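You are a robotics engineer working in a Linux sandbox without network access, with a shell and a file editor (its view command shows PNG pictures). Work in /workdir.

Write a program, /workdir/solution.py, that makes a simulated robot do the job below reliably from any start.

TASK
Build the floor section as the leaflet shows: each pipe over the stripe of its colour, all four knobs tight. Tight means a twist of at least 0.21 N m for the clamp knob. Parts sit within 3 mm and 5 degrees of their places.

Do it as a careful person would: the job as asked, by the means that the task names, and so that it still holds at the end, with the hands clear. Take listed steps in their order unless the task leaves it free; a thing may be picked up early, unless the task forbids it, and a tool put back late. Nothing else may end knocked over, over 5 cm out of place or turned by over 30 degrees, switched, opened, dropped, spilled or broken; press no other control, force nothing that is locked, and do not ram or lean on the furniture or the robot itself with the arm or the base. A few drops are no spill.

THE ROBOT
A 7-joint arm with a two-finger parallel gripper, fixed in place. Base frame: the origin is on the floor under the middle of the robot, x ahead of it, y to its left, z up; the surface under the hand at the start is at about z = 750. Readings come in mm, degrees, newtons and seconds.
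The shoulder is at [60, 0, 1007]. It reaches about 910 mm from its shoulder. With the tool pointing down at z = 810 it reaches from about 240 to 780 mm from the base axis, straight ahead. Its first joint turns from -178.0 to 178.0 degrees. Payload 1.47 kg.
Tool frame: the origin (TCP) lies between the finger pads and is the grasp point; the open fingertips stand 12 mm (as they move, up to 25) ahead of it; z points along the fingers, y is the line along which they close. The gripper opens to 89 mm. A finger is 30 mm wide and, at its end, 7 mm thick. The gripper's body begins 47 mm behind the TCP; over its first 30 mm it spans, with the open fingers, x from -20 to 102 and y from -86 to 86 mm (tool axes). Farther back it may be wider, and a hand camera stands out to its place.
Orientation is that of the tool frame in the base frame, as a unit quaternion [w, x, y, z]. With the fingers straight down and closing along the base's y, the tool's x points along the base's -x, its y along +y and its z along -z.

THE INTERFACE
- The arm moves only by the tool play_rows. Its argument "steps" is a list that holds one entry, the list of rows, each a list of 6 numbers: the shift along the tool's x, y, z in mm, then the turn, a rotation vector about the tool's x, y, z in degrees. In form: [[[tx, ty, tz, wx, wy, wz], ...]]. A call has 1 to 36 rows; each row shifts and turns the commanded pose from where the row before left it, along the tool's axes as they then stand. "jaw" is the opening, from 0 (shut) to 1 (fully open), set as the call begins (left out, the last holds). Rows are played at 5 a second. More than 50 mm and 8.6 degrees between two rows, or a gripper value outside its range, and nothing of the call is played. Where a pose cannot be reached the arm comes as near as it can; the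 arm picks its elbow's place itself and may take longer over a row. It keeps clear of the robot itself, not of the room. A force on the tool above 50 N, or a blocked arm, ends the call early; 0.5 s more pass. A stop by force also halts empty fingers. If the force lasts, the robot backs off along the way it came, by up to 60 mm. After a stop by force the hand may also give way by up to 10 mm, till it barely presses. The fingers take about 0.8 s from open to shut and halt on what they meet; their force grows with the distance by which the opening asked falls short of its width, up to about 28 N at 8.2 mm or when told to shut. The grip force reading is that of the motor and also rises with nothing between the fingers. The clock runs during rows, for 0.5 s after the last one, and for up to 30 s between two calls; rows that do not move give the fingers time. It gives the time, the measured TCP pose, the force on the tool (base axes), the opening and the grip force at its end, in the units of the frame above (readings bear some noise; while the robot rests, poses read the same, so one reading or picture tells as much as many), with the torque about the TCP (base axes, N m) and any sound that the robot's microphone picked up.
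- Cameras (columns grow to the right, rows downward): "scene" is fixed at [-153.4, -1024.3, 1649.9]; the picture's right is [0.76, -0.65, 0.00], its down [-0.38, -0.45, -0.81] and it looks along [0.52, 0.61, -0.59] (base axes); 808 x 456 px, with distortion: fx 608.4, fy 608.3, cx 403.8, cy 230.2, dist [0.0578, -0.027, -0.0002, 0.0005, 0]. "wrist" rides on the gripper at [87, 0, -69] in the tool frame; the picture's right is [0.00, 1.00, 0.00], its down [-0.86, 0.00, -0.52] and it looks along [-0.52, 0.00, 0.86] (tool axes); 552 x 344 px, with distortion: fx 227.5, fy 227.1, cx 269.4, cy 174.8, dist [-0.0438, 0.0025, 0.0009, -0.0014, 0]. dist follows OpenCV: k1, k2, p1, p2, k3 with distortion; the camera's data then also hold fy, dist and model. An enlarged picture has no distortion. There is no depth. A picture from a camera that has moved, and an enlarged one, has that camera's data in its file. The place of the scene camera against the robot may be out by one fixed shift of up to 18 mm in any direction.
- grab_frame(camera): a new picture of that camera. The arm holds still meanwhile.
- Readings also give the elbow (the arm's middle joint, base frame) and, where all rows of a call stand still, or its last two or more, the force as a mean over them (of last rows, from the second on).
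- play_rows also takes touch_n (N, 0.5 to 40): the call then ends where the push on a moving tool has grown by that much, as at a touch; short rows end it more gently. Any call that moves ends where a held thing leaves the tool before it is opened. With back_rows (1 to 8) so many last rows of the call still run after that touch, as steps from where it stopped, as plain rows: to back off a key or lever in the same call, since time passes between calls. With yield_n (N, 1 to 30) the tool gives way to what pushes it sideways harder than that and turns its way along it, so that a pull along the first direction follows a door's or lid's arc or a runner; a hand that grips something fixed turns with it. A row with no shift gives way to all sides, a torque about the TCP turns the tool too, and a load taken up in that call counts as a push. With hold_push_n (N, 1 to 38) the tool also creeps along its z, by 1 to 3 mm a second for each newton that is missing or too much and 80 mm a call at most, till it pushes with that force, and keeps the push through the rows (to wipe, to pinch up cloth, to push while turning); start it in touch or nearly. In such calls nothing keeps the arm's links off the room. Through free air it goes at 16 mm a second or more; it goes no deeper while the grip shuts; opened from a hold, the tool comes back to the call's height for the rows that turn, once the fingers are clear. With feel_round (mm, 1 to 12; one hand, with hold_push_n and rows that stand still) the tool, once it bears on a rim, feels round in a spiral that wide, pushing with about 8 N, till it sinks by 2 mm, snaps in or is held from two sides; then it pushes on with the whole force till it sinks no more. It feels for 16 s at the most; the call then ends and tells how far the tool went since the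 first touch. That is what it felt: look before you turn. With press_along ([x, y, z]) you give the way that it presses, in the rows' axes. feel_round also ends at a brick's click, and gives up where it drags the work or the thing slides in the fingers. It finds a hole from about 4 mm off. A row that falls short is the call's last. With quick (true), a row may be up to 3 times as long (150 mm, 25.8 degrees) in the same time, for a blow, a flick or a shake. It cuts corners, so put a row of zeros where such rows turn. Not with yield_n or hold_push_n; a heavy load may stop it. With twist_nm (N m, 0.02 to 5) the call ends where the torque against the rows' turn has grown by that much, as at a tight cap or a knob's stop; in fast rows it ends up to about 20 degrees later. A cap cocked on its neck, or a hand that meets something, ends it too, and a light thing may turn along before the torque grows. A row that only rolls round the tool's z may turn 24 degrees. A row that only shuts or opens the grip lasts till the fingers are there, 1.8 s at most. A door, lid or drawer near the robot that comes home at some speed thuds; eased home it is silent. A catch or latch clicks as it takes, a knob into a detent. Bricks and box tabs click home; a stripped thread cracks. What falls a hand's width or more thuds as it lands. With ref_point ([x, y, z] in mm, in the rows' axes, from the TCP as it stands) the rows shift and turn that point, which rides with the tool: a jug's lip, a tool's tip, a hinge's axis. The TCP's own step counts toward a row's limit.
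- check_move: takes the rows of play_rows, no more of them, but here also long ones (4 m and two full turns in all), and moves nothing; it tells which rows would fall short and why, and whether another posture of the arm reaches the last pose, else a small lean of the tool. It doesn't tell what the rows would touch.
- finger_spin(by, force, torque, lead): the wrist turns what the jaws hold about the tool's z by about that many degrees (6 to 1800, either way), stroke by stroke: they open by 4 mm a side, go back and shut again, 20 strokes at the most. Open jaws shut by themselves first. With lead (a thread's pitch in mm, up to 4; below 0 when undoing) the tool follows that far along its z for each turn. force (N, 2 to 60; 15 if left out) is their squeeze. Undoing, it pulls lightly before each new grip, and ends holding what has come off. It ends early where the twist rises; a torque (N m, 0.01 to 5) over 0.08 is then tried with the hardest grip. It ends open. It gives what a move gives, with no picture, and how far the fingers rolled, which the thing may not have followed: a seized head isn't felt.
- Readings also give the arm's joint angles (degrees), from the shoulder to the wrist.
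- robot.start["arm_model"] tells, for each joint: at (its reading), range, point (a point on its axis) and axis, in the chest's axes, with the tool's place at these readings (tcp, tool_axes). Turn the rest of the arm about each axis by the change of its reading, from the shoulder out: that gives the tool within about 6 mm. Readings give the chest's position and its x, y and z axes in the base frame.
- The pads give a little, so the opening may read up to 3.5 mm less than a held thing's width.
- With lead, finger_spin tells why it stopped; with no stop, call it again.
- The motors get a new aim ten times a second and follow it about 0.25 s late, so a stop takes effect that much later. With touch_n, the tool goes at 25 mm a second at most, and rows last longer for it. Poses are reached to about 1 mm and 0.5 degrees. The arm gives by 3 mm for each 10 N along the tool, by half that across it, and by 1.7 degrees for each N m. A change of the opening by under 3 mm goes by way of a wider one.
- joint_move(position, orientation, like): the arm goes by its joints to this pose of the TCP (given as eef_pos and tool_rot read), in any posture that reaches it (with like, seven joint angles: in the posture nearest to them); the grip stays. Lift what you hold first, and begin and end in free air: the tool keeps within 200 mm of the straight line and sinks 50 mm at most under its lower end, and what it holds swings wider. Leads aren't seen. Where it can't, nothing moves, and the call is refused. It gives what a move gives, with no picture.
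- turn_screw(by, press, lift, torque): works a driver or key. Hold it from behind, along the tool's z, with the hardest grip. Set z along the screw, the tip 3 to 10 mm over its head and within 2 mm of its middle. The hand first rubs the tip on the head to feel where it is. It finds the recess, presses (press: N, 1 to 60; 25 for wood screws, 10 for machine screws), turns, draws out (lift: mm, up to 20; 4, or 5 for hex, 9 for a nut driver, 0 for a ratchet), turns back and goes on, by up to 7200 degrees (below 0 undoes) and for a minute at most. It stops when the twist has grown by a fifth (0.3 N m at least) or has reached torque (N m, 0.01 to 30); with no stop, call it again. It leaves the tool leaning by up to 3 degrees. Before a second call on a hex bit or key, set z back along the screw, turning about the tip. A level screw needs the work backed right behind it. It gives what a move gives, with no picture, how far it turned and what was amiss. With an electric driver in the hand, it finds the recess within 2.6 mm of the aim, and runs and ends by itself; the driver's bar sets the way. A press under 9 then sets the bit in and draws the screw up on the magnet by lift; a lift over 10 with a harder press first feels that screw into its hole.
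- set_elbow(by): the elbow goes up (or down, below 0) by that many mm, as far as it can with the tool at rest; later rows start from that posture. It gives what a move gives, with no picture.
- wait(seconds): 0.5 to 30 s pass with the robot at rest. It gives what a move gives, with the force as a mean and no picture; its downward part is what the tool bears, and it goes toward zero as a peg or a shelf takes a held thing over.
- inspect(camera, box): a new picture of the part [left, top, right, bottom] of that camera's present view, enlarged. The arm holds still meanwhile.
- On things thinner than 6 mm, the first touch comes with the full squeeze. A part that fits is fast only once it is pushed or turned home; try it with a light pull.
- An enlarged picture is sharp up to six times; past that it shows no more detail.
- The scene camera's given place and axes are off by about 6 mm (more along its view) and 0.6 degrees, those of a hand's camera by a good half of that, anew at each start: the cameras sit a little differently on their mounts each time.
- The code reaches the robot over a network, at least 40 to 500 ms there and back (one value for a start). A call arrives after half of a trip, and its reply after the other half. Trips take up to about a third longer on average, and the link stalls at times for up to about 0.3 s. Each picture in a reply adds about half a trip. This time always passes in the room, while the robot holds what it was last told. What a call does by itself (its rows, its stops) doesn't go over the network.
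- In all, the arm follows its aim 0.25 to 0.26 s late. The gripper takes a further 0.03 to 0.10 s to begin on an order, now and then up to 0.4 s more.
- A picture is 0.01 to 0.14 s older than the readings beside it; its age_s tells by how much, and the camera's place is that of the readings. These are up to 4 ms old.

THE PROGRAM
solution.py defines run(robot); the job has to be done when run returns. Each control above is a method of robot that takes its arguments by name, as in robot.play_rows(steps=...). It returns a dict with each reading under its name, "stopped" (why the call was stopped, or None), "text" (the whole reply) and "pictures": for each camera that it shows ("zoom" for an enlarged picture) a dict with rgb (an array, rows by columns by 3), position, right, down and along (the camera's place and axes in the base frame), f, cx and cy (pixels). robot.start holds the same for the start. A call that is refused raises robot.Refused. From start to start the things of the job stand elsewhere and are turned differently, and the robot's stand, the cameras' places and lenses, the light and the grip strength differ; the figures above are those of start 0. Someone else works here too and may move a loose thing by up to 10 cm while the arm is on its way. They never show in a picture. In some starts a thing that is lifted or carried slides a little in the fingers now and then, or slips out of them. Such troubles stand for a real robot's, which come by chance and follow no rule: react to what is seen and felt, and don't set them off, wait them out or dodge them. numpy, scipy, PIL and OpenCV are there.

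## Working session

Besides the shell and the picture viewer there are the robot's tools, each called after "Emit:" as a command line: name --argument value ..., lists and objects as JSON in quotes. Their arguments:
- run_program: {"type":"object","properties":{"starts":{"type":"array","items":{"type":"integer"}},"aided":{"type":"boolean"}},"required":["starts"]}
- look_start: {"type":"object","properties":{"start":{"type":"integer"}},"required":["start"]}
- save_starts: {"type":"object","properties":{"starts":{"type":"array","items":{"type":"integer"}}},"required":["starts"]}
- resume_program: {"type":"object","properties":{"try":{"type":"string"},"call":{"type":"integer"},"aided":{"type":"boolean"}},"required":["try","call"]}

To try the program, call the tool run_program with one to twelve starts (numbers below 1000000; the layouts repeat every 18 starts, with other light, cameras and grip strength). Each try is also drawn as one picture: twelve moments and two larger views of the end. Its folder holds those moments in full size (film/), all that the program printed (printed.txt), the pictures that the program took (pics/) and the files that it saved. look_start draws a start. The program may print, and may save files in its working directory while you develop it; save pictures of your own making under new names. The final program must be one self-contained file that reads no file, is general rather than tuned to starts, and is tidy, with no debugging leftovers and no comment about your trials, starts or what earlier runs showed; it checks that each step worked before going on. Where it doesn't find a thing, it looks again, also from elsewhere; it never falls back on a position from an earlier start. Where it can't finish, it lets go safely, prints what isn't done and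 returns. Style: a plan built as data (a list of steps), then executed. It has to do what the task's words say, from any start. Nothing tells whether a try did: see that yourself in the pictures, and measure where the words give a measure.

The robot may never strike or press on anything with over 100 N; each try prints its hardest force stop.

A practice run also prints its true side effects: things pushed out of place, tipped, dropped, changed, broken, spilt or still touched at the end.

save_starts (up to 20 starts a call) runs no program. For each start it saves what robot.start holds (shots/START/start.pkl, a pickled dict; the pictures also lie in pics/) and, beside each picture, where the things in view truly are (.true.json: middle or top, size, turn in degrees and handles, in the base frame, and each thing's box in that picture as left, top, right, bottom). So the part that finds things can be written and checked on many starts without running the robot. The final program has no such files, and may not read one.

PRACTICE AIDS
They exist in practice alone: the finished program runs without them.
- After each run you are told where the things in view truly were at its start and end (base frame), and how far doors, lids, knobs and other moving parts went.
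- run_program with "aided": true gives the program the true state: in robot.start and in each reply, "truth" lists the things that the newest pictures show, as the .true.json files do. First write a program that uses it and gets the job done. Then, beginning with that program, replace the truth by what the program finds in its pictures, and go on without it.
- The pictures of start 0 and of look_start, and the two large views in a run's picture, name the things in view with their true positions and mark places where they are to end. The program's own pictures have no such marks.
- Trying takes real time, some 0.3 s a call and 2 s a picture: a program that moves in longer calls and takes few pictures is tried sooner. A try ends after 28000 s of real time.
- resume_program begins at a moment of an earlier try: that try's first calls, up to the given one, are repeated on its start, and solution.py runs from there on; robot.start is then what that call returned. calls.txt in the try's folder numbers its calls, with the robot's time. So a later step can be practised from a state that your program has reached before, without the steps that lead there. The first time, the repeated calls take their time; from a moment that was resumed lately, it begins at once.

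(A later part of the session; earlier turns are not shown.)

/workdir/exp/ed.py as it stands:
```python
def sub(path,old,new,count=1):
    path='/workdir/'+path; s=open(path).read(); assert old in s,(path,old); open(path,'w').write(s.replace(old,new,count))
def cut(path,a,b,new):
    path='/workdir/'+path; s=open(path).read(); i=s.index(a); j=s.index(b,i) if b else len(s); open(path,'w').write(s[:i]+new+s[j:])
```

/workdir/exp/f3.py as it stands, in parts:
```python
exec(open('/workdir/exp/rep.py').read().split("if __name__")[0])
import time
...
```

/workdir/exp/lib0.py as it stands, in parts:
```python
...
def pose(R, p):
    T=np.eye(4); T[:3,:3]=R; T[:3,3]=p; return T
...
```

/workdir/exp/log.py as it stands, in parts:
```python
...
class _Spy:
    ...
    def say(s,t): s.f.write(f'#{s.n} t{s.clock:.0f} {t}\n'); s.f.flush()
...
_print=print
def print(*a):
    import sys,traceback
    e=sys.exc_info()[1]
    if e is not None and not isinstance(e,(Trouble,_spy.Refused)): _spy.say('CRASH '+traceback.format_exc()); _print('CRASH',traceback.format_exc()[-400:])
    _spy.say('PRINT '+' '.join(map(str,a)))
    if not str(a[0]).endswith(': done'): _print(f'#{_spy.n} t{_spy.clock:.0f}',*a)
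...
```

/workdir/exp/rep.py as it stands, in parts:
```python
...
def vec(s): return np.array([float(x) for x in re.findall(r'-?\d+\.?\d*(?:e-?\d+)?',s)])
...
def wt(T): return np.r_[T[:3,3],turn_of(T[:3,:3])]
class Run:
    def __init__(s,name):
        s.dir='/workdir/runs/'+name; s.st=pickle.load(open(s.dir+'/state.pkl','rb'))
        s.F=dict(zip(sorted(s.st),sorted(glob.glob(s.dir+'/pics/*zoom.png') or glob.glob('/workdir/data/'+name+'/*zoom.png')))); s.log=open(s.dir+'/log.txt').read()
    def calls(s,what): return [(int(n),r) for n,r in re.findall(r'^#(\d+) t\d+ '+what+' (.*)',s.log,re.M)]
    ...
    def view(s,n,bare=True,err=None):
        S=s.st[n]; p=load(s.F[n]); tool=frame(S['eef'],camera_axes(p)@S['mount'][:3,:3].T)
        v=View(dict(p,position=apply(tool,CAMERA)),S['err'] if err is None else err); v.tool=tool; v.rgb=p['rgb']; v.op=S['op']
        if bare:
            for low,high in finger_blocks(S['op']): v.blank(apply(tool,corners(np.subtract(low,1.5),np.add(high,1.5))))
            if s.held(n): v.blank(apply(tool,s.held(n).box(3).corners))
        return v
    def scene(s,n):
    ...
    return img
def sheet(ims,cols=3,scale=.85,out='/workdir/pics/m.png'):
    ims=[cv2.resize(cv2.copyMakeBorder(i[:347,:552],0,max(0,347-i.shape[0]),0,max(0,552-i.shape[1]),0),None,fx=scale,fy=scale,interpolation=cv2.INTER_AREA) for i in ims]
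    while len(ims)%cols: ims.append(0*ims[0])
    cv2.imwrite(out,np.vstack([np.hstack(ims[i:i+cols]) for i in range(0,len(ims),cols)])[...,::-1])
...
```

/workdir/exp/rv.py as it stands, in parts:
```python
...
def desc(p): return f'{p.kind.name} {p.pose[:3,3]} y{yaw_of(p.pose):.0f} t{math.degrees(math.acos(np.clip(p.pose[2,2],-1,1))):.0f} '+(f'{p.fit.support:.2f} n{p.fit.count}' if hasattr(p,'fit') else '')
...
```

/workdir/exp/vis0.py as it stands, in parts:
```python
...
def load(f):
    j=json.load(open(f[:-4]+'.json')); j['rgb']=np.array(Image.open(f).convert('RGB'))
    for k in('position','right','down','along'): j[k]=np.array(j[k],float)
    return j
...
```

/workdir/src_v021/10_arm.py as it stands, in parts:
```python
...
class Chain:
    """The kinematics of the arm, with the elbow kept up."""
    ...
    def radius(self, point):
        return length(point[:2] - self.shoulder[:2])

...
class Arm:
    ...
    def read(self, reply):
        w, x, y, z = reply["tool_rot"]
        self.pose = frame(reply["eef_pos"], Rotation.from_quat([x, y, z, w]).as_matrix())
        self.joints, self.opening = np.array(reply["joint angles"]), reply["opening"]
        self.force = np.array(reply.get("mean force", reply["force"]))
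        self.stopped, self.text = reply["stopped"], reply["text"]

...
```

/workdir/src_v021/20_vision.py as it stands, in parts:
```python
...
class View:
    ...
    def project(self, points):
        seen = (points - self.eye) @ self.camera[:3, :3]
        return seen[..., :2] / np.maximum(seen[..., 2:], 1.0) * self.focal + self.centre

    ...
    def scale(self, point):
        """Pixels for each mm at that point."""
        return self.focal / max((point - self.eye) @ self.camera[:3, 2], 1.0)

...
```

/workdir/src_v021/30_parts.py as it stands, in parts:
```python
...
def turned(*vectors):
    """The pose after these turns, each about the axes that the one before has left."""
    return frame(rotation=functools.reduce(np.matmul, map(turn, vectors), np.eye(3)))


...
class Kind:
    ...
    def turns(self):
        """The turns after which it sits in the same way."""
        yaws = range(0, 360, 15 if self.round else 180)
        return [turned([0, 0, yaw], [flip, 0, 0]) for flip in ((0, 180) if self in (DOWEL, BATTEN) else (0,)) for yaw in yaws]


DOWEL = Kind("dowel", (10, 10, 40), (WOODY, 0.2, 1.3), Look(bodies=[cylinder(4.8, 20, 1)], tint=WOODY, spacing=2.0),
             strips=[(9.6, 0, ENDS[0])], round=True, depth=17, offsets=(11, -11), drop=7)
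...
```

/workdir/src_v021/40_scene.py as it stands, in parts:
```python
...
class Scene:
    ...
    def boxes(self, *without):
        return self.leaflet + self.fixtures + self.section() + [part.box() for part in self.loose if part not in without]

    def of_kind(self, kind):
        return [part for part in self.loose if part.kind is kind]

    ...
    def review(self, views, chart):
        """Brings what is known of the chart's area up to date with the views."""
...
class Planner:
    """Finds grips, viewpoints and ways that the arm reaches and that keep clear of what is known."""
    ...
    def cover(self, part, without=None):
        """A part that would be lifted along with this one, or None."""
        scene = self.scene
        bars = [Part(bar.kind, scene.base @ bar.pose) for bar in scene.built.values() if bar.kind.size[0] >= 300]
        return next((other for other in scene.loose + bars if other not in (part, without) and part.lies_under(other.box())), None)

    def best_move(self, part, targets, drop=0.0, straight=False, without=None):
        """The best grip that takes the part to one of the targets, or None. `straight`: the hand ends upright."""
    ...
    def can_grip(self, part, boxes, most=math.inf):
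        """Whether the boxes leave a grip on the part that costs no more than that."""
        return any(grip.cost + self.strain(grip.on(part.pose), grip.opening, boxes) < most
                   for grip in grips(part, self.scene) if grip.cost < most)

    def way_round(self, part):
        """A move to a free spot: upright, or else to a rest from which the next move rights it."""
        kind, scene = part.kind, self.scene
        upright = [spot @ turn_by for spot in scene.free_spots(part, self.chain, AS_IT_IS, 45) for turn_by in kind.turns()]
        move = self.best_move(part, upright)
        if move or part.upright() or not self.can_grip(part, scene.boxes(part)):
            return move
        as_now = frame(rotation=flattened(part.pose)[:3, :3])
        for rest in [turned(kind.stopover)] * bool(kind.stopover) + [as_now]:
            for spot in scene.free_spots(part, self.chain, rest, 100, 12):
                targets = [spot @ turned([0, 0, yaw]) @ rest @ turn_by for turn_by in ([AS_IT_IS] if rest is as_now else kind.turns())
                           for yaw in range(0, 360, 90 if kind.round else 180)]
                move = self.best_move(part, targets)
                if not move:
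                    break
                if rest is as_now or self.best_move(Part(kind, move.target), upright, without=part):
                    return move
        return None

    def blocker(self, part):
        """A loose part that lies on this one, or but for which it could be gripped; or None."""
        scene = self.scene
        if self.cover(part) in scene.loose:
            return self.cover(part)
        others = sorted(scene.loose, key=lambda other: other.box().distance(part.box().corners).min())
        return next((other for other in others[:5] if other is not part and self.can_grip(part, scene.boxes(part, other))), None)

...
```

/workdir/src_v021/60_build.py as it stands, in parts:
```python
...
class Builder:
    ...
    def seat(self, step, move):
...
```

```bash
cd /workdir; python3 - <<'E'
exec(open('exp/ed.py').read())
sub('src/40_scene.py',"for rest in [turned(kind.stopover)] * bool(kind.stopover) + [as_now]:","for rest in [turned(kind.stopover), as_now] if kind.stopover else [as_now]:")
sub('exp/log.py',"_spy.say('CRASH '+traceback.format_exc()); _print('CRASH',traceback.format_exc()[-400:])","_spy.say('CRASH '+traceback.format_exc()); a=('CRASH',str(e)[:60])")
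E
cat > exp/pl.py <<'E'
exec(open('/workdir/exp/rv.py').read().split("if __name__=='__main__':\n    ims")[0])
def planner(name,n):
    R=Run(name); n=max(k for k in R.st if k<=n); sc=R.scene(n)
    start=pickle.load(open('/workdir/shots/%d/start.pkl'%(int(name.split('start')[1])%18),'rb'))
    return R,sc,Planner(Chain(start),sc)
E
cat > exp/a1.py <<'E'
exec(open('/workdir/exp/pl.py').read())
for s,n in ((20,93),(21,276),(22,214),(25,225),(27,307),(29,292),(33,268),(24,283)):
    R,sc,pl=planner(f'021_start{s}',n)
    print('==',s,'base',wt(sc.base)[[0,1,5]],[l[:200] for l in re.findall(r'^#\d+ t\d+ review.*NEW (dowel.*)',R.log[:R.log.index(f'#{n} t')+3000],re.M)[-1:]])
    step=next(x for x in PLAN if x not in sc.built)
    for p in sc.of_kind(DOWEL):
        seats=[sc.base@step.seat@t for t in DOWEL.turns()]
        m=pl.best_move(p,seats,DOWEL.drop)
        print('  ',step.name,desc(p),'r%.0f'%pl.chain.radius(p.pose[:3,3]),'move',m and round(m.cost,1),'grip',pl.can_grip(p,sc.boxes(p)),'cover',pl.cover(p) and desc(pl.cover(p)), 'round',None if m else bool(pl.way_round(p)), 'blocker',None if m else pl.blocker(p) and desc(pl.blocker(p)))
E
OMP_NUM_THREADS=1 python3 exp/a1.py
```

```text
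== 20 base [443.3  73.2 -83.1] ['dowel [473.3 192.7 781.1] y-149 t90 0.88 TRUE-est [-0.3  0.3 -0.1] tilt 90 MISSING []']
   dowel 1 dowel [341.9 377.6 770.3] y25 t0  r471 move 0.1 grip True cover None round None blocker None
   dowel 1 dowel [347.5 437.  770.3] y-7 t0  r523 move 0.4 grip True cover None round None blocker None
   dowel 1 dowel [360.5 332.4 770.3] y-4 t0  r448 move 0.4 grip True cover None round None blocker None
   dowel 1 dowel [501.4 538.8 770.3] y51 t0  r696 move 0.1 grip True cover None round None blocker None
   dowel 1 dowel [216.1 220.5 770.3] y47 t0  r270 move 0.9 grip True cover None round None blocker None
== 21 base [438.   16.  -91.7] ['dowel [299.1 254.  765.9] y-95 t47 0.68 TRUE-est [-1.1  1.  -0.9] tilt 126 MISSING []']
   dowel 4 dowel [511.6 563.2 755. ] y-16 t90  r722 move None grip True cover None round True blocker joist [609.5 484.2 781.7] y16 t0 
   dowel 4 dowel [299.1 254.  765.9] y-95 t47  r349 move None grip False cover None round False blocker None
   dowel 4 dowel [378.   17.8 778.2] y-92 t0  r318 move 1.0 grip True cover None round None blocker None
== 22 base [427.5  63.9 -89.7] ['dowel [399.2 412.6 755. ] y-3 t90 0.79 TRUE-est [-0.2  0.4  0. ] tilt 90 MISSING []']
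   dowel 5 dowel [399.2 412.6 755. ] y-3 t90  r534 move None grip True cover None round True blocker joist [486.6 349.2 781.7] y5 t0 
   dowel 5 dowel [488.1 -60.8 778.2] y-90 t0  r432 move 0.8 grip True cover None round None blocker None
== 25 base [433.6 -10.2 -90.8] ['dowel [297.2 164.6 755. ] y119 t90 0.79 TRUE-est [-0.2  0.4  0. ] tilt 90 MISSING []']
   dowel 6 dowel [297.2 164.6 755. ] y119 t90  r289 move None grip False cover None round False blocker blue pipe [297.7   1.9 767.2] y-93 t0 
== 27 base [466.7 146.4 -88.6] ['dowel [308.  621.9 755.1] y-33 t90 0.81 TRUE-est [-0.   0.1 -0.1] tilt 90 MISSING []']
   dowel 5 dowel [418.3 458.9 755.1] y-172 t90  r582 move None grip True cover None round True blocker joist [520.1 479.6 781.8] y176 t0 
   dowel 5 dowel [529.8  22.9 778.3] y-89 t0  r471 move 0.9 grip True cover None round None blocker None
== 29 base [503.2 106.7 -92.6] ['dowel [440.2 298.3 754.8] y-27 t90 0.70 TRUE-est [-0.2 -0.3  0.2] tilt 90 MISSING []']
   dowel 5 dowel [440.2 298.3 754.8] y-27 t90  r483 move None grip True cover None round True blocker joist [503.6 348.3 781.5] y176 t0 
== 33 base [444.7  56.8 -87.6] ['dowel [524.4 248.8 754.9] y180 t90 0.71 TRUE-est [0.6 0.2 0.1] tilt 90 | dowel [426.5 136.2 780.9] y-178 t90 0.80 TRUE-est [-46.5  43.8  -2.9] tilt 0 MISSING []']
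   dowel 4 dowel [524.7 249.  754.9] y-180 t90  r527 move None grip True cover None round True blocker joist [458.5 294.7 781.6] y3 t0 
   dowel 4 dowel [384.8  54.3 778.1] y-88 t0  r329 move 1.0 grip True cover None round None blocker None
== 24 base [473.6  41.9 -89.3] ['dowel [296.7 302.6 781.6] y179 t89 0.70 TRUE-est [  55.3 -157.6  -26.6] tilt 90 MISSING []']
```

```bash
cd /workdir; grep -E "review" runs/021_start21/log.txt | cut -c1-260; grep -E "review|DROP" runs/021_start24/log.txt | sed -n 7,20p | cut -c1-260; grep -E "review" runs/021_start29/log.txt | cut -c1-260;  grep -E "review" runs/021_start32/log.txt | head -9| cut -c1-260; grep -E "review" runs/021_start33/log.txt | cut -c1-260
```

```text
#67 t135 review 5 views at [195.7  81.9] r165 2s GONE [] UNBUILT [] NEW dowel [195.1  80.8 770.2] y97 t0 0.62 TRUE-est [-0.1  0.2 -0.2] tilt 0 MISSING []
#139 t239 review 5 views at [331.4 202.1] r248 3s GONE [('dowel', [297.0, 331.0, 770.0]), ('dowel', [195.0, 81.0, 770.0])] UNBUILT [] NEW dowel [297.7 331.6 768.4] y48 t3 0.79 TRUE-est [-0.7 -0.6  1.6] tilt 0 | dowel [300.4 253.7 767.3] y-91 t40 0.72 TRUE-est 
#149 t258 review 5 views at [297.7 331.6] r165 2s GONE [('dowel', [300.0, 254.0, 767.0])] UNBUILT [] NEW dowel [297.3 330.6 770.2] y27 t0 0.90 TRUE-est [-0.3  0.4 -0.2] tilt 0 | dowel [299.3 254.7 765.8] y-99 t46 0.65 TRUE-est [-1.3  0.3 -0.8] tilt 126 MISSING
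#160 t277 review 5 views at [195.6  80.1] r165 2s GONE [] UNBUILT [] NEW dowel [194.5  80.6 768.8] y113 t3 0.61 TRUE-est [0.5 0.4 1.2] tilt 0 MISSING []
#173 t299 review 5 views at [299.3 254.7] r165 2s GONE [] UNBUILT [] NEW dowel [299.4 254.6 765. ] y-97 t47 0.64 TRUE-est [-1.4  0.4  0. ] tilt 126 MISSING []
#217 t370 review 5 views at [431.1 426.2] r248 7s GONE [('knob', [202.0, 232.0, 760.0]), ('dowel', [299.0, 255.0, 765.0])] UNBUILT [] NEW knob [203.8 234.6 763.4] y11 t0 0.72 | dowel [512.  563.8 755. ] y-16 t90 0.74 TRUE-est [ 0.  -0.8  0. ] tilt 90 | dowel [
#229 t395 review 5 views at [203.8 234.6] r165 4s GONE [('dowel', [299.0, 254.0, 766.0])] UNBUILT [] NEW knob [202.7 232.1 760.2] y15 t0 0.91 | dowel [298.2 254.8 765.1] y-96 t53 0.70 TRUE-est [-0.2  0.2 -0.1] tilt 126 MISSING []
#240 t418 review 5 views at [512.  563.8] r165 1s GONE [] UNBUILT [] NEW dowel [511.6 563.2 755. ] y-16 t90 0.68 TRUE-est [ 0.4 -0.2  0. ] tilt 90 MISSING []
#252 t438 review 5 views at [298.2 254.8] r165 2s GONE [] UNBUILT [] NEW dowel [299.1 254.  765.9] y-95 t47 0.68 TRUE-est [-1.1  1.  -0.9] tilt 126 MISSING []
#217 t380 review 5 views at [432.7 149.1] r248 1s GONE [] UNBUILT [] NEW dowel [418.1 143.3 796.1] y-171 t0 0.96 TRUE-est [-0.1 -0.3 -0.1] tilt 0 MISSING []
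#273 t481 review 5 views at [352.8 144.9] r248 3s GONE [] UNBUILT [] NEW dowel [352.6 144.9 754.9] y114 t90 0.67 TRUE-est [-0.6  0.1  0.1] tilt 90 MISSING []
#283 t499 review 5 views at [352.6 144.9] r165 3s GONE [] UNBUILT [] NEW dowel [352.4 144.8 754.9] y-66 t90 0.68 TRUE-est [-0.4  0.2  0.1] tilt 90 MISSING []
#295 t521 review 5 views at [352.4 144.8] r247 4s GONE [] UNBUILT [] NEW dowel [353.  145.1 754.9] y114 t90 0.62 TRUE-est [-1.  -0.1  0.1] tilt 90 MISSING []
#305 t541 review 5 views at [353.  145.1] r165 2s GONE [] UNBUILT [] NEW  MISSING ['dowel']
#316 t560 review 5 views at [472.4 131.9] r210 3s GONE [] UNBUILT [] NEW dowel [296.7 302.6 781.6] y179 t89 0.70 TRUE-est [  55.3 -157.6  -26.6] tilt 90 MISSING []
#328 t582 review 5 views at [296.7 302.6] r165 2s GONE [] UNBUILT [] NEW  MISSING ['dowel']
#339 t602 review 5 views at [474.5 -48.2] r210 2s GONE [] UNBUILT [] NEW dowel [285.2  35.  780.1] y178 t90 0.68 TRUE-est [127.8   6.   -2.1] tilt 0 MISSING []
#351 t623 review 5 views at [285.2  35. ] r165 2s GONE [] UNBUILT [] NEW  MISSING ['dowel']
#386 t677 review 15 views at [515.   51.8] r365 4s GONE [] UNBUILT [] NEW dowel [185.  349.2 754.9] y180 t90 0.67 TRUE-est [ 167.  -204.2    0.1] tilt 90 MISSING []
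#398 t701 review 5 views at [185.  349.2] r165 2s GONE [] UNBUILT [] NEW dowel [ 43.2 512.9 754.9] y55 t90 0.63 TRUE-est [ 308.8 -367.9    0.1] tilt 90 MISSING []
#409 t720 review 5 views at [ 43.2 512.9] r165 3s GONE [] UNBUILT [] NEW  MISSING ['dowel']
#419 t741 review 5 views at [472.2 132.1] r210 3s GONE [] UNBUILT [] NEW  MISSING ['dowel']
#430 t761 review 5 views at [474.4 -48.1] r210 2s GONE [] UNBUILT [] NEW dowel [ 281.9 -103.9  782.2] y-0 t89 0.64 TRUE-est [131.1 144.9  -4.2] tilt 0 MISSING []
#128 t224 review 5 views at [327.7 249.7] r247 3s GONE [] UNBUILT [] NEW dowel [440.5 298.7 754.8] y-27 t90 0.71 TRUE-est [-0.5 -0.7  0.2] tilt 90 MISSING []
#139 t245 review 5 views at [440.5 298.7] r165 2s GONE [] UNBUILT [] NEW dowel [440.1 298.3 754.8] y-27 t90 0.70 TRUE-est [-0.1 -0.3  0.2] tilt 90 MISSING []
#209 t360 review 5 views at [711.1 105.8] r248 2s GONE [] UNBUILT [] NEW dowel [615.2 126.6 754.8] y40 t90 0.63 TRUE-est [-0.2 -0.6  0.2] tilt 90 MISSING []
#219 t378 review 5 views at [615.2 126.6] r165 2s GONE [] UNBUILT [] NEW dowel [615.7 126.3 754.8] y-140 t90 0.73 TRUE-est [-0.7 -0.3  0.2] tilt 90 MISSING []
#229 t397 review 5 views at [615.7 126.3] r248 3s GONE [('dowel', [440.0, 298.0, 755.0])] UNBUILT [] NEW dowel [615.5 126.5 754.8] y-141 t90 0.63 TRUE-est [-0.5 -0.5  0.2] tilt 90 | dowel [440.1 298.2 754.8] y-26 t90 0.71 TRUE-est [-0.1 -0.2  0.2] tilt 90 MISS
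#239 t416 review 5 views at [615.5 126.5] r165 2s GONE [] UNBUILT [] NEW dowel [615.5 126.4 754.8] y-141 t90 0.63 TRUE-est [-0.5 -0.4  0.2] tilt 90 MISSING []
#250 t437 review 5 views at [440.1 298.2] r165 2s GONE [] UNBUILT [] NEW dowel [440.4 298.5 754.8] y-27 t90 0.66 TRUE-est [-0.4 -0.5  0.2] tilt 90 MISSING []
#260 t456 review 5 views at [615.5 126.4] r248 3s GONE [('dowel', [440.0, 298.0, 755.0])] UNBUILT [] NEW dowel [482.3  28.3 776.9] y178 t90 0.64 TRUE-est [-39.3  80.7   1.1] tilt 0 | dowel [440.3 298.3 754.8] y-27 t90 0.68 TRUE-est [-0.3 -0.3  0.2] tilt 90 MIS
#271 t476 review 5 views at [482.3  28.3] r165 2s GONE [] UNBUILT [] NEW dowel [615.8 127.  754.8] y39 t90 0.72 TRUE-est [-0.8 -1.   0.2] tilt 90 MISSING []
#282 t496 review 5 views at [440.3 298.3] r165 2s GONE [] UNBUILT [] NEW dowel [440.2 298.3 754.8] y-27 t90 0.70 TRUE-est [-0.2 -0.3  0.2] tilt 90 MISSING []
#292 t515 review 5 views at [615.8 127. ] r165 3s GONE [] UNBUILT [] NEW  MISSING ['dowel']
#69 t142 review 5 views at [195.8 208.5] r165 2s GONE [] UNBUILT [] NEW dowel [196.3 208.2 770.1] y144 t0 0.61 TRUE-est [-0.3 -0.2 -0.1] tilt 0 MISSING []
#215 t375 review 5 views at [435.8 214.6] r248 2s GONE [] UNBUILT [] NEW dowel [257.6  46.2 780.6] y-2 t90 0.77 TRUE-est [161.4  28.8  -2.6] tilt 0 MISSING []
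#225 t393 review 5 views at [257.6  46.2] r165 3s GONE [('red pipe', [239.0, -49.0, 767.0])] UNBUILT [] NEW red pipe [239.6 -49.2 766.2] y89 t0 0.95 TRUE-est [ 0.4 -0.8 -0.2] tilt 0 MISSING ['dowel']
#237 t417 review 5 views at [293.5 416.5] r248 2s GONE [] UNBUILT [] NEW  MISSING ['dowel']
#248 t438 review 5 views at [478.3  39.4] r210 2s GONE [] UNBUILT [] NEW  MISSING ['dowel']
#260 t460 review 5 views at [ 476.  -140.6] r210 2s GONE [] UNBUILT [] NEW  MISSING ['dowel']
#297 t518 review 16 views at [515.  -40.2] r365 9s GONE [('red pipe', [240.0, -49.0, 766.0])] UNBUILT [] NEW red pipe [239.4 -49.3 767.1] y89 t0 0.94 TRUE-est [ 0.6 -0.7 -1.1] tilt 0 | dowel [155.4 551.4 770.1] y-102 t0 0.66 TRUE-est [ 306.6 -366.4   62.9] til
#308 t547 review 5 views at [155.4 551.4] r165 2s GONE [] UNBUILT [] NEW  MISSING ['dowel']
#320 t572 review 5 views at [478.2  39.8] r210 2s GONE [] UNBUILT [] NEW  MISSING ['dowel']
#102 t183 review 5 views at [236.4 267.5] r248 2s GONE [] UNBUILT [] NEW dowel [422.6  60.4 780.9] y2 t90 0.76 TRUE-est [ 76.4 124.6  -2.9] tilt 0 MISSING []
#115 t206 review 5 views at [422.6  60.4] r165 2s GONE [] UNBUILT [] NEW dowel [265.6  46.4 780.8] y5 t90 0.63 TRUE-est [233.4 138.6  -2.8] tilt 0 MISSING []
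#126 t224 review 5 views at [265.6  46.4] r165 2s GONE [] UNBUILT [] NEW  MISSING ['dowel']
#137 t243 review 5 views at [218.3 290. ] r248 3s GONE [] UNBUILT [] NEW dowel [421.3 135.1 778.9] y1 t88 0.80 TRUE-est [77.7 49.9 -0.9] tilt 0 MISSING []
#148 t263 review 5 views at [421.3 135.1] r165 2s GONE [] UNBUILT [] NEW  MISSING ['dowel']
#193 t332 review 5 views at [483.  230.6] r248 3s GONE [] UNBUILT [] NEW dowel [264.4 475.4 780.8] y27 t90 1.00 TRUE-est [ -8.4  14.6 -10.8] tilt 0 | dowel [524.6 248.9 754.9] y-0 t90 0.70 TRUE-est [0.4 0.1 0.1] tilt 90 MISSING []
#203 t351 review 5 views at [264.4 475.4] r165 2s GONE [] UNBUILT [] NEW  MISSING ['dowel']
#213 t369 review 5 views at [524.6 248.9] r165 2s GONE [] UNBUILT [] NEW dowel [524.4 248.8 754.9] y180 t90 0.71 TRUE-est [0.6 0.2 0.1] tilt 90 | dowel [426.5 136.2 780.9] y-178 t90 0.80 TRUE-est [-46.5  43.8  -2.9] tilt 0 MISSING []
#224 t388 review 5 views at [426.5 136.2] r165 2s GONE [] UNBUILT [] NEW  MISSING ['dowel']
```

```bash
cd /workdir; cat > exp/cr.py <<'E'
# crops round a point in the last views: python3 exp/cr.py RUN:call:x,y,z:r[:nviews] ...
exec(open('/workdir/exp/rep.py').read().split("if __name__")[0])
def crop(v,p,r,size=200):
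    c=v.project(np.array(p,float)); h=r*v.scale(np.array(p,float)); k=size/(2*h)
    return cv2.warpAffine(v.rgb,np.array([[k,0,size/2-k*c[0]],[0,k,size/2-k*c[1]]]),(size,size),flags=cv2.INTER_CUBIC)
def tile(rows,out='/workdir/pics/m.png'):
    n=max(map(len,rows)); cv2.imwrite(out,np.vstack([np.hstack(r+[0*r[0]]*(n-len(r))) for r in rows])[...,::-1])
if __name__=='__main__':
    rows=[]
    for a in sys.argv[1:]:
        f=a.split(':'); R=Run(f[0].replace('_','_start')); ns=[k for k in sorted(R.st) if k<=int(f[1])][-int((f+[5])[4]):]
        rows.append([crop(R.view(k),vec(f[2]),float(f[3])) for k in ns]); cv2.putText(rows[-1][0],f[0]+':'+f[1],(2,12),0,.4,(255,0,0),1)
    tile(rows)
E
python3 exp/cr.py 021_24:283:352,145,755:45 021_29:219:615,126,755:45 021_29:250:440,298,755:45 021_21:173:299,254,765:45 021_18:232:573,133,755:45 021_32:215:462,185,800:60 && echo ok
```

```text
ok
```

View /workdir/pics/m.png

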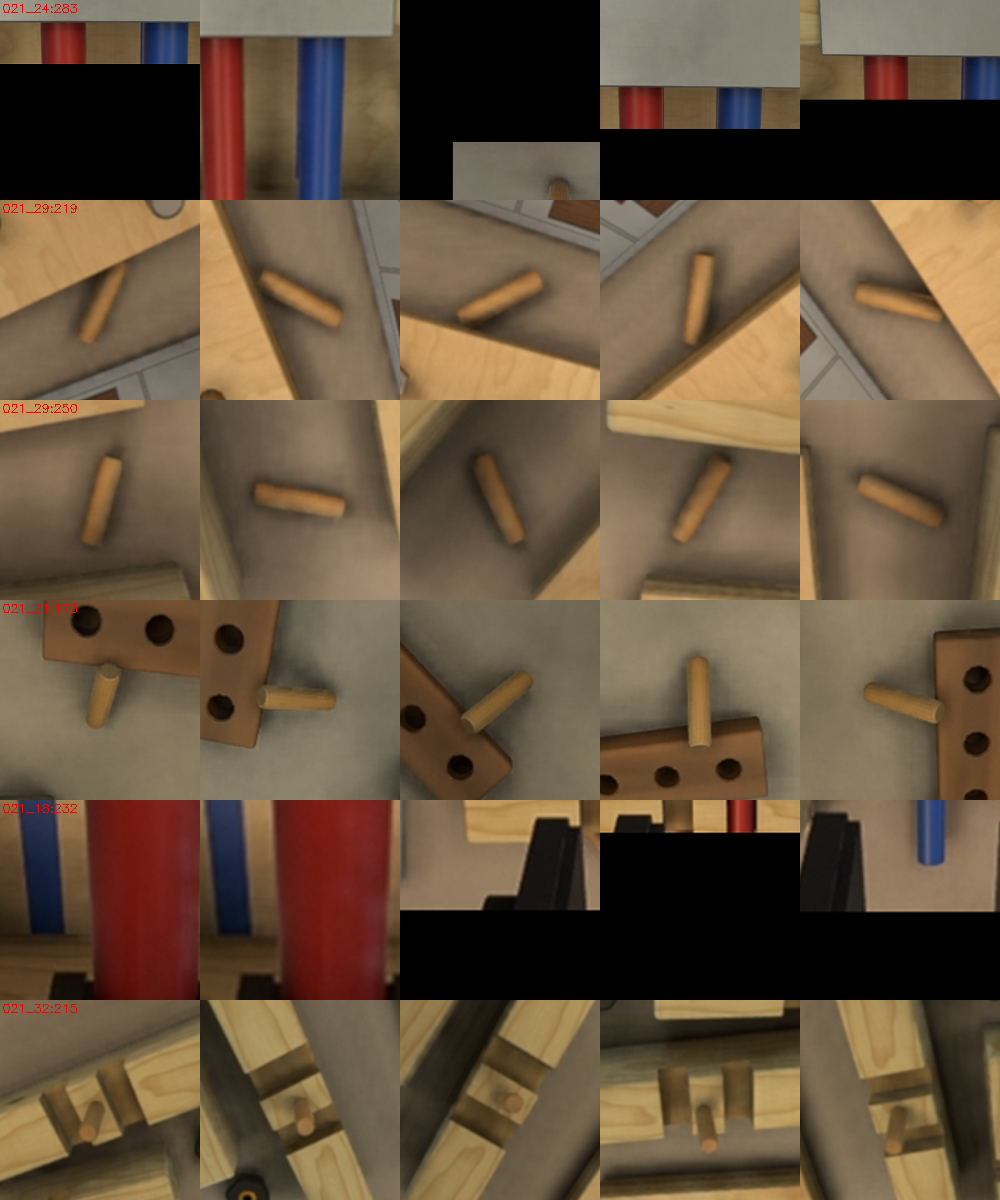

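```bash
cd /workdir; for s in 18 24 29 31 22; do ls runs/021_start$s/pics/*zoom.png | wc -l; python3 -c "
import pickle;s=pickle.load(open('runs/021_start$s/state.pkl','rb'));k=sorted(s);print(len(k),k[:4],k[-3:])"; ls runs/021_start$s/pics/ | grep zoom.png | sort -n | sed -n '1,3p;$p' | tr '\n' ' '; done; head -8 runs/021_start18/calls.txt | cut -c1-150
```

```text
528
528 [4, 6, 8, 11] [1899, 1902, 1904]
005_zoom.png 008_zoom.png 011_zoom.png 1977_zoom.png 493
493 [4, 6, 8, 11] [1380, 1382, 1384]
005_zoom.png 008_zoom.png 011_zoom.png 1453_zoom.png 104
104 [4, 6, 8, 11] [288, 290, 292]
005_zoom.png 008_zoom.png 011_zoom.png 332_zoom.png 422
422 [4, 6, 8, 11] [1777, 1779, 1781]
005_zoom.png 008_zoom.png 011_zoom.png 1854_zoom.png 613
613 [4, 6, 8, 11] [1529, 1531, 1534]
005_zoom.png 008_zoom.png 011_zoom.png 1607_zoom.png 1 1.0 s play_rows
2 4.2 s joint_move
3 5.4 s play_rows
4 5.5 s inspect
5 13.4 s play_rows
6 13.4 s inspect
7 18.8 s play_rows
8 18.9 s inspect
```

```bash
cd /workdir; python3 - <<'E'
exec(open('exp/ed.py').read())
sub('exp/rep.py',"glob.glob('/workdir/data/'+name+'/*zoom.png'))))","glob.glob('/workdir/data/'+name+'/*zoom.png'),key=lambda f:int(f.split('/')[-1].split('_')[0]))))")
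E
python3 exp/cr.py 021_24:283:352,145,755:60 021_18:147:573,133,755:60 021_18:232:573,133,755:60 021_22:301:237,-80,767:190 021_31:336:568,430,770:150 021_27:459:519,102,816:90 && echo ok; grep -E "review|set_down|take" runs/021_start31/log.txt | sed -n 9,19p | cut -c1-250
```

```text
ok
#227 t391 take joist at [514.8 315.4 781.6  -0.   -0.  178.4] cost 0.1 held [  -0.    -0.    27.7    0.  -179.9    0. ] TRUE-est [ 0.2 -0.4 -0.6] tilt 0
#242 t417 review 5 views at [525.2 257. ] r248 1s GONE [] UNBUILT [] NEW joist [533.5 277.7 781.6] y179 t0 0.95 TRUE-est [ 0.5  0.3 -0.6] tilt 0 MISSING []
#249 t435 take joist at [533.5 277.7 781.6  -0.   -0.  179. ] cost 0.1 held [ -0.7  -0.   27.   -0.  179.8  -0. ] TRUE-est [ 0.5  0.3 -0.6] tilt 0
#269 t466 take joist at [685.9 433.3 781.6   0.    0.   66.4] cost 3.2 held [  -7.3   -0.    24.8 -177.3    0.   -31. ] TRUE-est [ 0.1 -0.3 -0.6] tilt 0
#286 t496 review 5 views at [614.9 376.6] r248 3s GONE [] UNBUILT [] NEW joist [642.2 319.3 769.1] y55 t90 0.95 TRUE-est [-0.2 -0.3 -0.1] tilt 90 MISSING []
#296 t516 review 5 views at [642.2 319.3] r197 2s GONE [] UNBUILT [] NEW joist [642.3 319.2 769.1] y55 t90 0.90 TRUE-est [-0.3 -0.2 -0.1] tilt 90 MISSING []
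#308 t552 take knob at [553.5 386.8 760.1  -0.    0.    1.2] cost 0.1 held [   0.8   -0.    22.3 -179.9   -0.1   -0.4]
#308 t552 set_down at [ 480.  -420.   760.1    0.     0.   -45. ] tool [593.3 -45.  782.4   0.   -0.1  -0.2]
#322 t585 take joist at [642.5 319.3 769.1  82.5  42.5  42.5] cost 9.3 held [ -3.4   0.    9.6 -87.8 -23.5 -23.5] TRUE-est [-0.5 -0.3 -0.1] tilt 90
#322 t585 set_down at [ 600.   360.   843.1  119.3   15.7 -119.3] tool [ 645.9   32.8  844.9 -107.8   57.1  -18.4]
#337 t618 review 5 views at [600.1 360.2] r197 5s GONE [] UNBUILT [] NEW  MISSING ['joist']
```

View /workdir/pics/m.png

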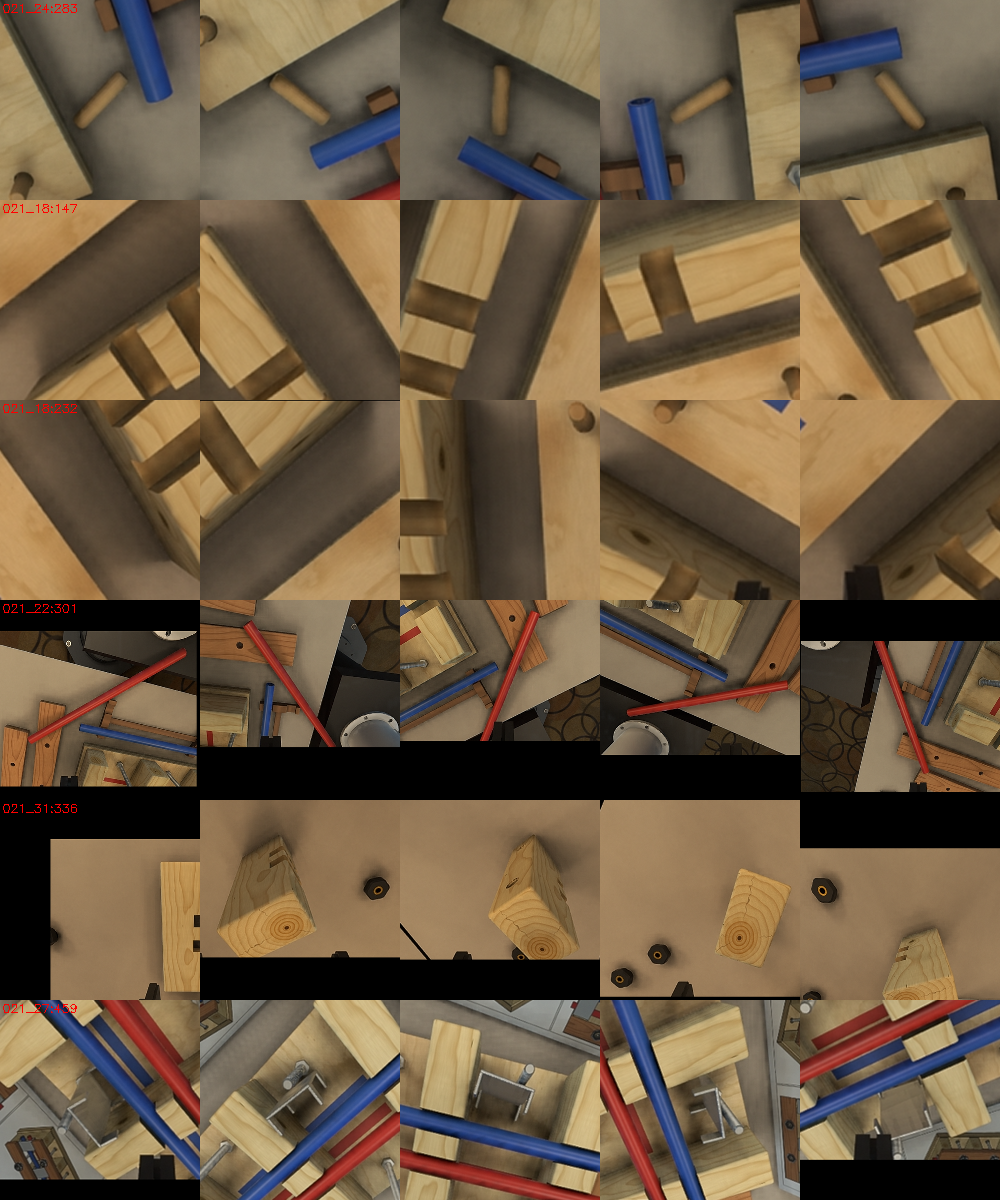

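```bash
cd /workdir; f(){ awk -v a=$2 -v b=$3 '{n=$1; sub("#","",n); if(n+0>=a && n+0<=b) print}' runs/021_start$1/log.txt | grep -v "^   #" | grep -v home_in | cut -c1-${4:-200}; }; echo 20; f 20 585 760 170 | awk '!/peck/ || c++<9'; echo 18;  f 18 1400 1560 170| awk '!/peck/ || c++<9' | head -40
```

```text
20
#587 t1014 peck (0, 0) gap 8.7
#589 t1017 PRINT fit knob 2: done
#591 t1022 aim_at knob sup 1.00 n 86
#596 t1032 take knob at [321.3 571.1 760.3  -0.    0.   23.4] cost 0.1 held [  -1.1   -0.    21.2 -179.9   -0.1    0. ]
#598 t1036 track_base True [444.5, 72.66, -83.31]
#599 t1036 check_hold knob still 0.93 [-0.   0.1 -1.6] r-0.1 slid 0.93 [-0.   0.1 -1.6] r-0.1 
#605 t1044 peck (0, 0) gap 9.1
#610 t1049 peck (1.1, 0) gap 9.3
#615 t1054 peck (-1.1, 0) gap 9.7
#620 t1060 peck (0, 1.1) gap 12.7
#624 t1064 peck (0, -1.1) gap 11.0
#628 t1068 peck (2.2, 0) gap 11.7
#633 t1074 peck (-2.2, 0) gap 10.5
#636 t1077 track_base True [444.75, 72.18, -82.86]
#637 t1077 check_hold knob still 0.93 [-0.   0.1  0.4] r-0.5 slid 0.93 [-0.   0.1  0.4] r-0.5 
#640 t1082 peck (0, 0) gap 9.2
#671 t1115 track_base True [442.76, 70.74, -82.4]
#672 t1115 check_hold knob still 0.94 [-0.   0.1 -0.4] r0.5 slid 0.94 [-0.   0.1 -0.4] r0.5 
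#708 t1154 PRINT fit knob 3: it does not go in
#709 t1156 set_down at [321.3 571.1 760.3  -0.    0.   23.4] tool [629.1  65.4 779.9 -41.9  -0.    0.1]
#717 t1170 aim_at knob sup 1.00 n 86
#723 t1182 take knob at [306.2 567.  760.3  -0.    0.   23.4] cost 0.3 held [ -0.2  -0.   21.6 173.7  46.7   0. ]
#729 t1196 track_base False [442.65, 125.48, -94.37]
#732 t1214 track_base True [442.89, 126.08, -94.39]
#733 t1214 check_hold knob still 0.36 [-0.1  0.1  0.8] r-0.3 slid 0.36 [-0.1  0.1  0.8] r-0.3 
#733 t1214 PRINT fit knob 3: the part is not to be made out in the fingers
#734 t1216 set_down at [306.2 567.  760.3  -0.    0.   23.4] tool [618.5  66.5 781.9 -13.    0.1  -0.1]
#742 t1231 aim_at knob sup 1.00 n 86
#747 t1241 take knob at [306.9 565.9 760.3  -0.    0.   23.4] cost 0.2 held [   0.1    0.    21.2 -179.9   -0.2    0. ]
#749 t1244 track_base True [442.23, 126.22, -94.55]
#750 t1244 check_hold knob still 0.87 [-0.1  0.1 -1.4] r-0.4 slid 0.87 [-0.1  0.1 -1.4] r-0.4 
#757 t1254 PRINT fit knob 3: done
18
#1401 t2262 peck (2.2, 0) gap 12.0
#1404 t2265 peck (-2.2, 0) gap 11.9
#1407 t2268 track_base True [566.64, -45.34, -84.19]
#1408 t2268 check_hold knob still 0.95 [0.  0.1 0.6] r-0.0 slid 0.95 [0.  0.1 0.6] r-0.0 
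#1414 t2275 peck (0, 0) gap 8.7
#1416 t2277 PRINT fit knob 2: done
#1418 t2281 aim_at knob sup 1.00 n 86
#1423 t2291 take knob at [464.  342.8 761.6   0.6   0.5  -4.2] cost 0.2 held [  2.   -0.   22.6 179.9   0.3   0.3]
#1425 t2294 track_base True [566.42, -45.87, -83.99]
#1426 t2294 check_hold knob still 0.86 [0.1 0.1 0.6] r0.1 slid 0.86 [0.1 0.1 0.6] r0.1 
#1432 t2301 peck (0, 0) gap 9.0
#1436 t2305 peck (1.1, 0) gap 11.7
#1439 t2308 peck (-1.1, 0) gap 9.0
#1444 t2313 peck (0, 1.1) gap 11.8
#1449 t2318 peck (0, -1.1) gap 9.2
#1454 t2323 peck (2.2, 0) gap 11.8
#1462 t2331 track_base True [565.86, -45.98, -83.69]
#1463 t2331 check_hold knob still 0.91 [0.  0.1 1.1] r-0.1 slid 0.91 [0.  0.1 1.1] r-0.1 
#1500 t2369 track_base True [564.76, -45.19, -83.23]
#1501 t2369 check_hold knob still 0.93 [-0.   0.   1.6] r-0.1 slid 0.93 [-0.   0.   1.6] r-0.1 
#1534 t2403 PRINT fit knob 3: it does not go in
#1535 t2404 set_down at [464.  342.8 761.6   0.6   0.5  -4.2] tool [528.5  40.5 787.5 -44.5   0.5  -0.5]
#1543 t2418 aim_at knob sup 1.00 n 86
#1548 t2427 take knob at [461.5 343.4 761.6   0.6   0.5  -4.2] cost 0.3 held [  0.7   0.   22.5 173.7  46.5  -0.1]
#1550 t2430 track_base True [564.05, -44.59, -83.22]
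#1551 t2430 check_hold knob still 0.96 [0.1 0.1 0.4] r0.3 slid 0.96 [0.1 0.1 0.4] r0.3 
```

```bash
cd /workdir; g(){ awk -v a=$2 -v b=$3 '{n=$1; sub("#","",n); if(n+0>=a && n+0<=b) print}' runs/021_start$1/log.txt | grep -v home_in| cut -c1-${4:-200}; }; g 20 702 712 190; grep -E "track_base|DROP|PRINT" runs/021_start18/log.txt | awk '{n=$1; sub("#","",n); if(n+0>=1660 && n+0<=1765) print}' | cut -c1-120; python3 - <<'E'
import re,glob
import numpy as np
G=[]
for f in sorted(glob.glob('/workdir/runs/0[12]*/log.txt')):
    kind=None; g=[]
    for l in open(f):
        m=re.match(r'#\d+ t\d+ take (\w+)',l)
        if m: kind=m[1]
        m=re.match(r'#\d+ t\d+ peck \((.*?)\) gap (\S+)',l)
        if m and kind=='knob' and m[1]=='0, 0': g.append(float(m[2]))
    if g: print(f.split('/')[-2],g[:14])
E
```

```text
   #702 t1147 play_rows 1 {} [370.3, 122.9, 900.6] F[-0.1, -5.0, -11.5] op32.8 g28.0 
   #703 t1149 play_rows 7 {'touch_n': 7} [369.1, 124.4, 897.2] F[-3.0, 0.4, -3.8] op32.8 g27.7 ['stopped in row 5: TOUCH']
#703 t1149 peck (2.2, 0) gap 10.3
   #704 t1150 play_rows 1 {} [369.3, 124.4, 897.3] F[-2.9, 1.6, -9.9] op32.8 g28.0 
   #705 t1151 play_rows 2 {} [367.8, 120.8, 900.2] F[1.2, -1.0, -13.1] op32.8 g28.0 
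   #706 t1152 play_rows 1 {} [367.4, 120.7, 900.3] F[4.6, -2.7, -14.4] op32.8 g28.3 
   #707 t1152 play_rows 1 {} [366.2, 120.7, 901.2] F[3.9, -1.9, -15.5] op32.8 g27.7 
   #708 t1154 play_rows 8 {'touch_n': 7} [364.1, 121.5, 897.1] F[-6.5, -1.9, -3.2] op32.8 g28.1 ['stopped in row 6: TOUCH']
#708 t1154 peck (-2.2, 0) gap 10.2
#708 t1154 PRINT fit knob 3: it does not go in
   #709 t1156 play_rows 3 {} [364.1, 121.5, 897.1] F[-6.7, -1.5, -3.3] op32.8 g28.0 
#709 t1156 set_down at [321.3 571.1 760.3  -0.    0.   23.4] tool [629.1  65.4 779.9 -41.9  -0.    0.1]
   #710 t1157 play_rows 4 {} [366.9, 121.4, 917.0] F[2.9, -1.2, -15.3] op32.8 g27.7 
   #711 t1161 play_rows 15 {} [315.9, 570.3, 860.7] F[0.5, 0.7, -0.4] op32.8 g28.4 
   #712 t1162 play_rows 2 {} [313.9, 569.3, 813.2] F[-0.1, -0.6, 0.6] op32.8 g28.2 
#1662 t2544 PRINT fit knob 3: it does not go in
#1678 t2573 track_base True [557.64, -43.69, -81.98]
#1697 t2592 PRINT fit knob 3: done
#1706 t2610 track_base True [557.88, -43.7, -81.91]
#1743 t2654 PRINT fit knob 4: the base is not to be made out
#1762 t2704 PRINT fit knob 4: the base is not to be made out
017_start2 [9.2, 10.2, 9.9, 10.0]
017_start9 [10.4, 10.2, 7.5, 8.1]
019_start22 [3.7, 8.6]
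019_start23 [9.1]
019_start26 [11.7, 11.6, 12.0]
019_start34 [8.5]
021_start18 [10.8, 9.3, 8.4, 11.6, 8.7, 9.0, 9.3, 8.9, 10.7, 9.8, 9.3, 11.4, 9.5, 9.0]
021_start20 [8.8, 8.7, 9.1, 9.2, 9.5, 8.6, 9.1, 9.8, 8.6]
021_start31 [10.0, 9.4, 10.2, 9.0, 9.6, 9.3, 8.9, 8.8, 9.0, 9.0, 9.8, 8.8, 10.0, 9.9]
021_start35 [8.8, 8.2, 8.5, 8.6]
```

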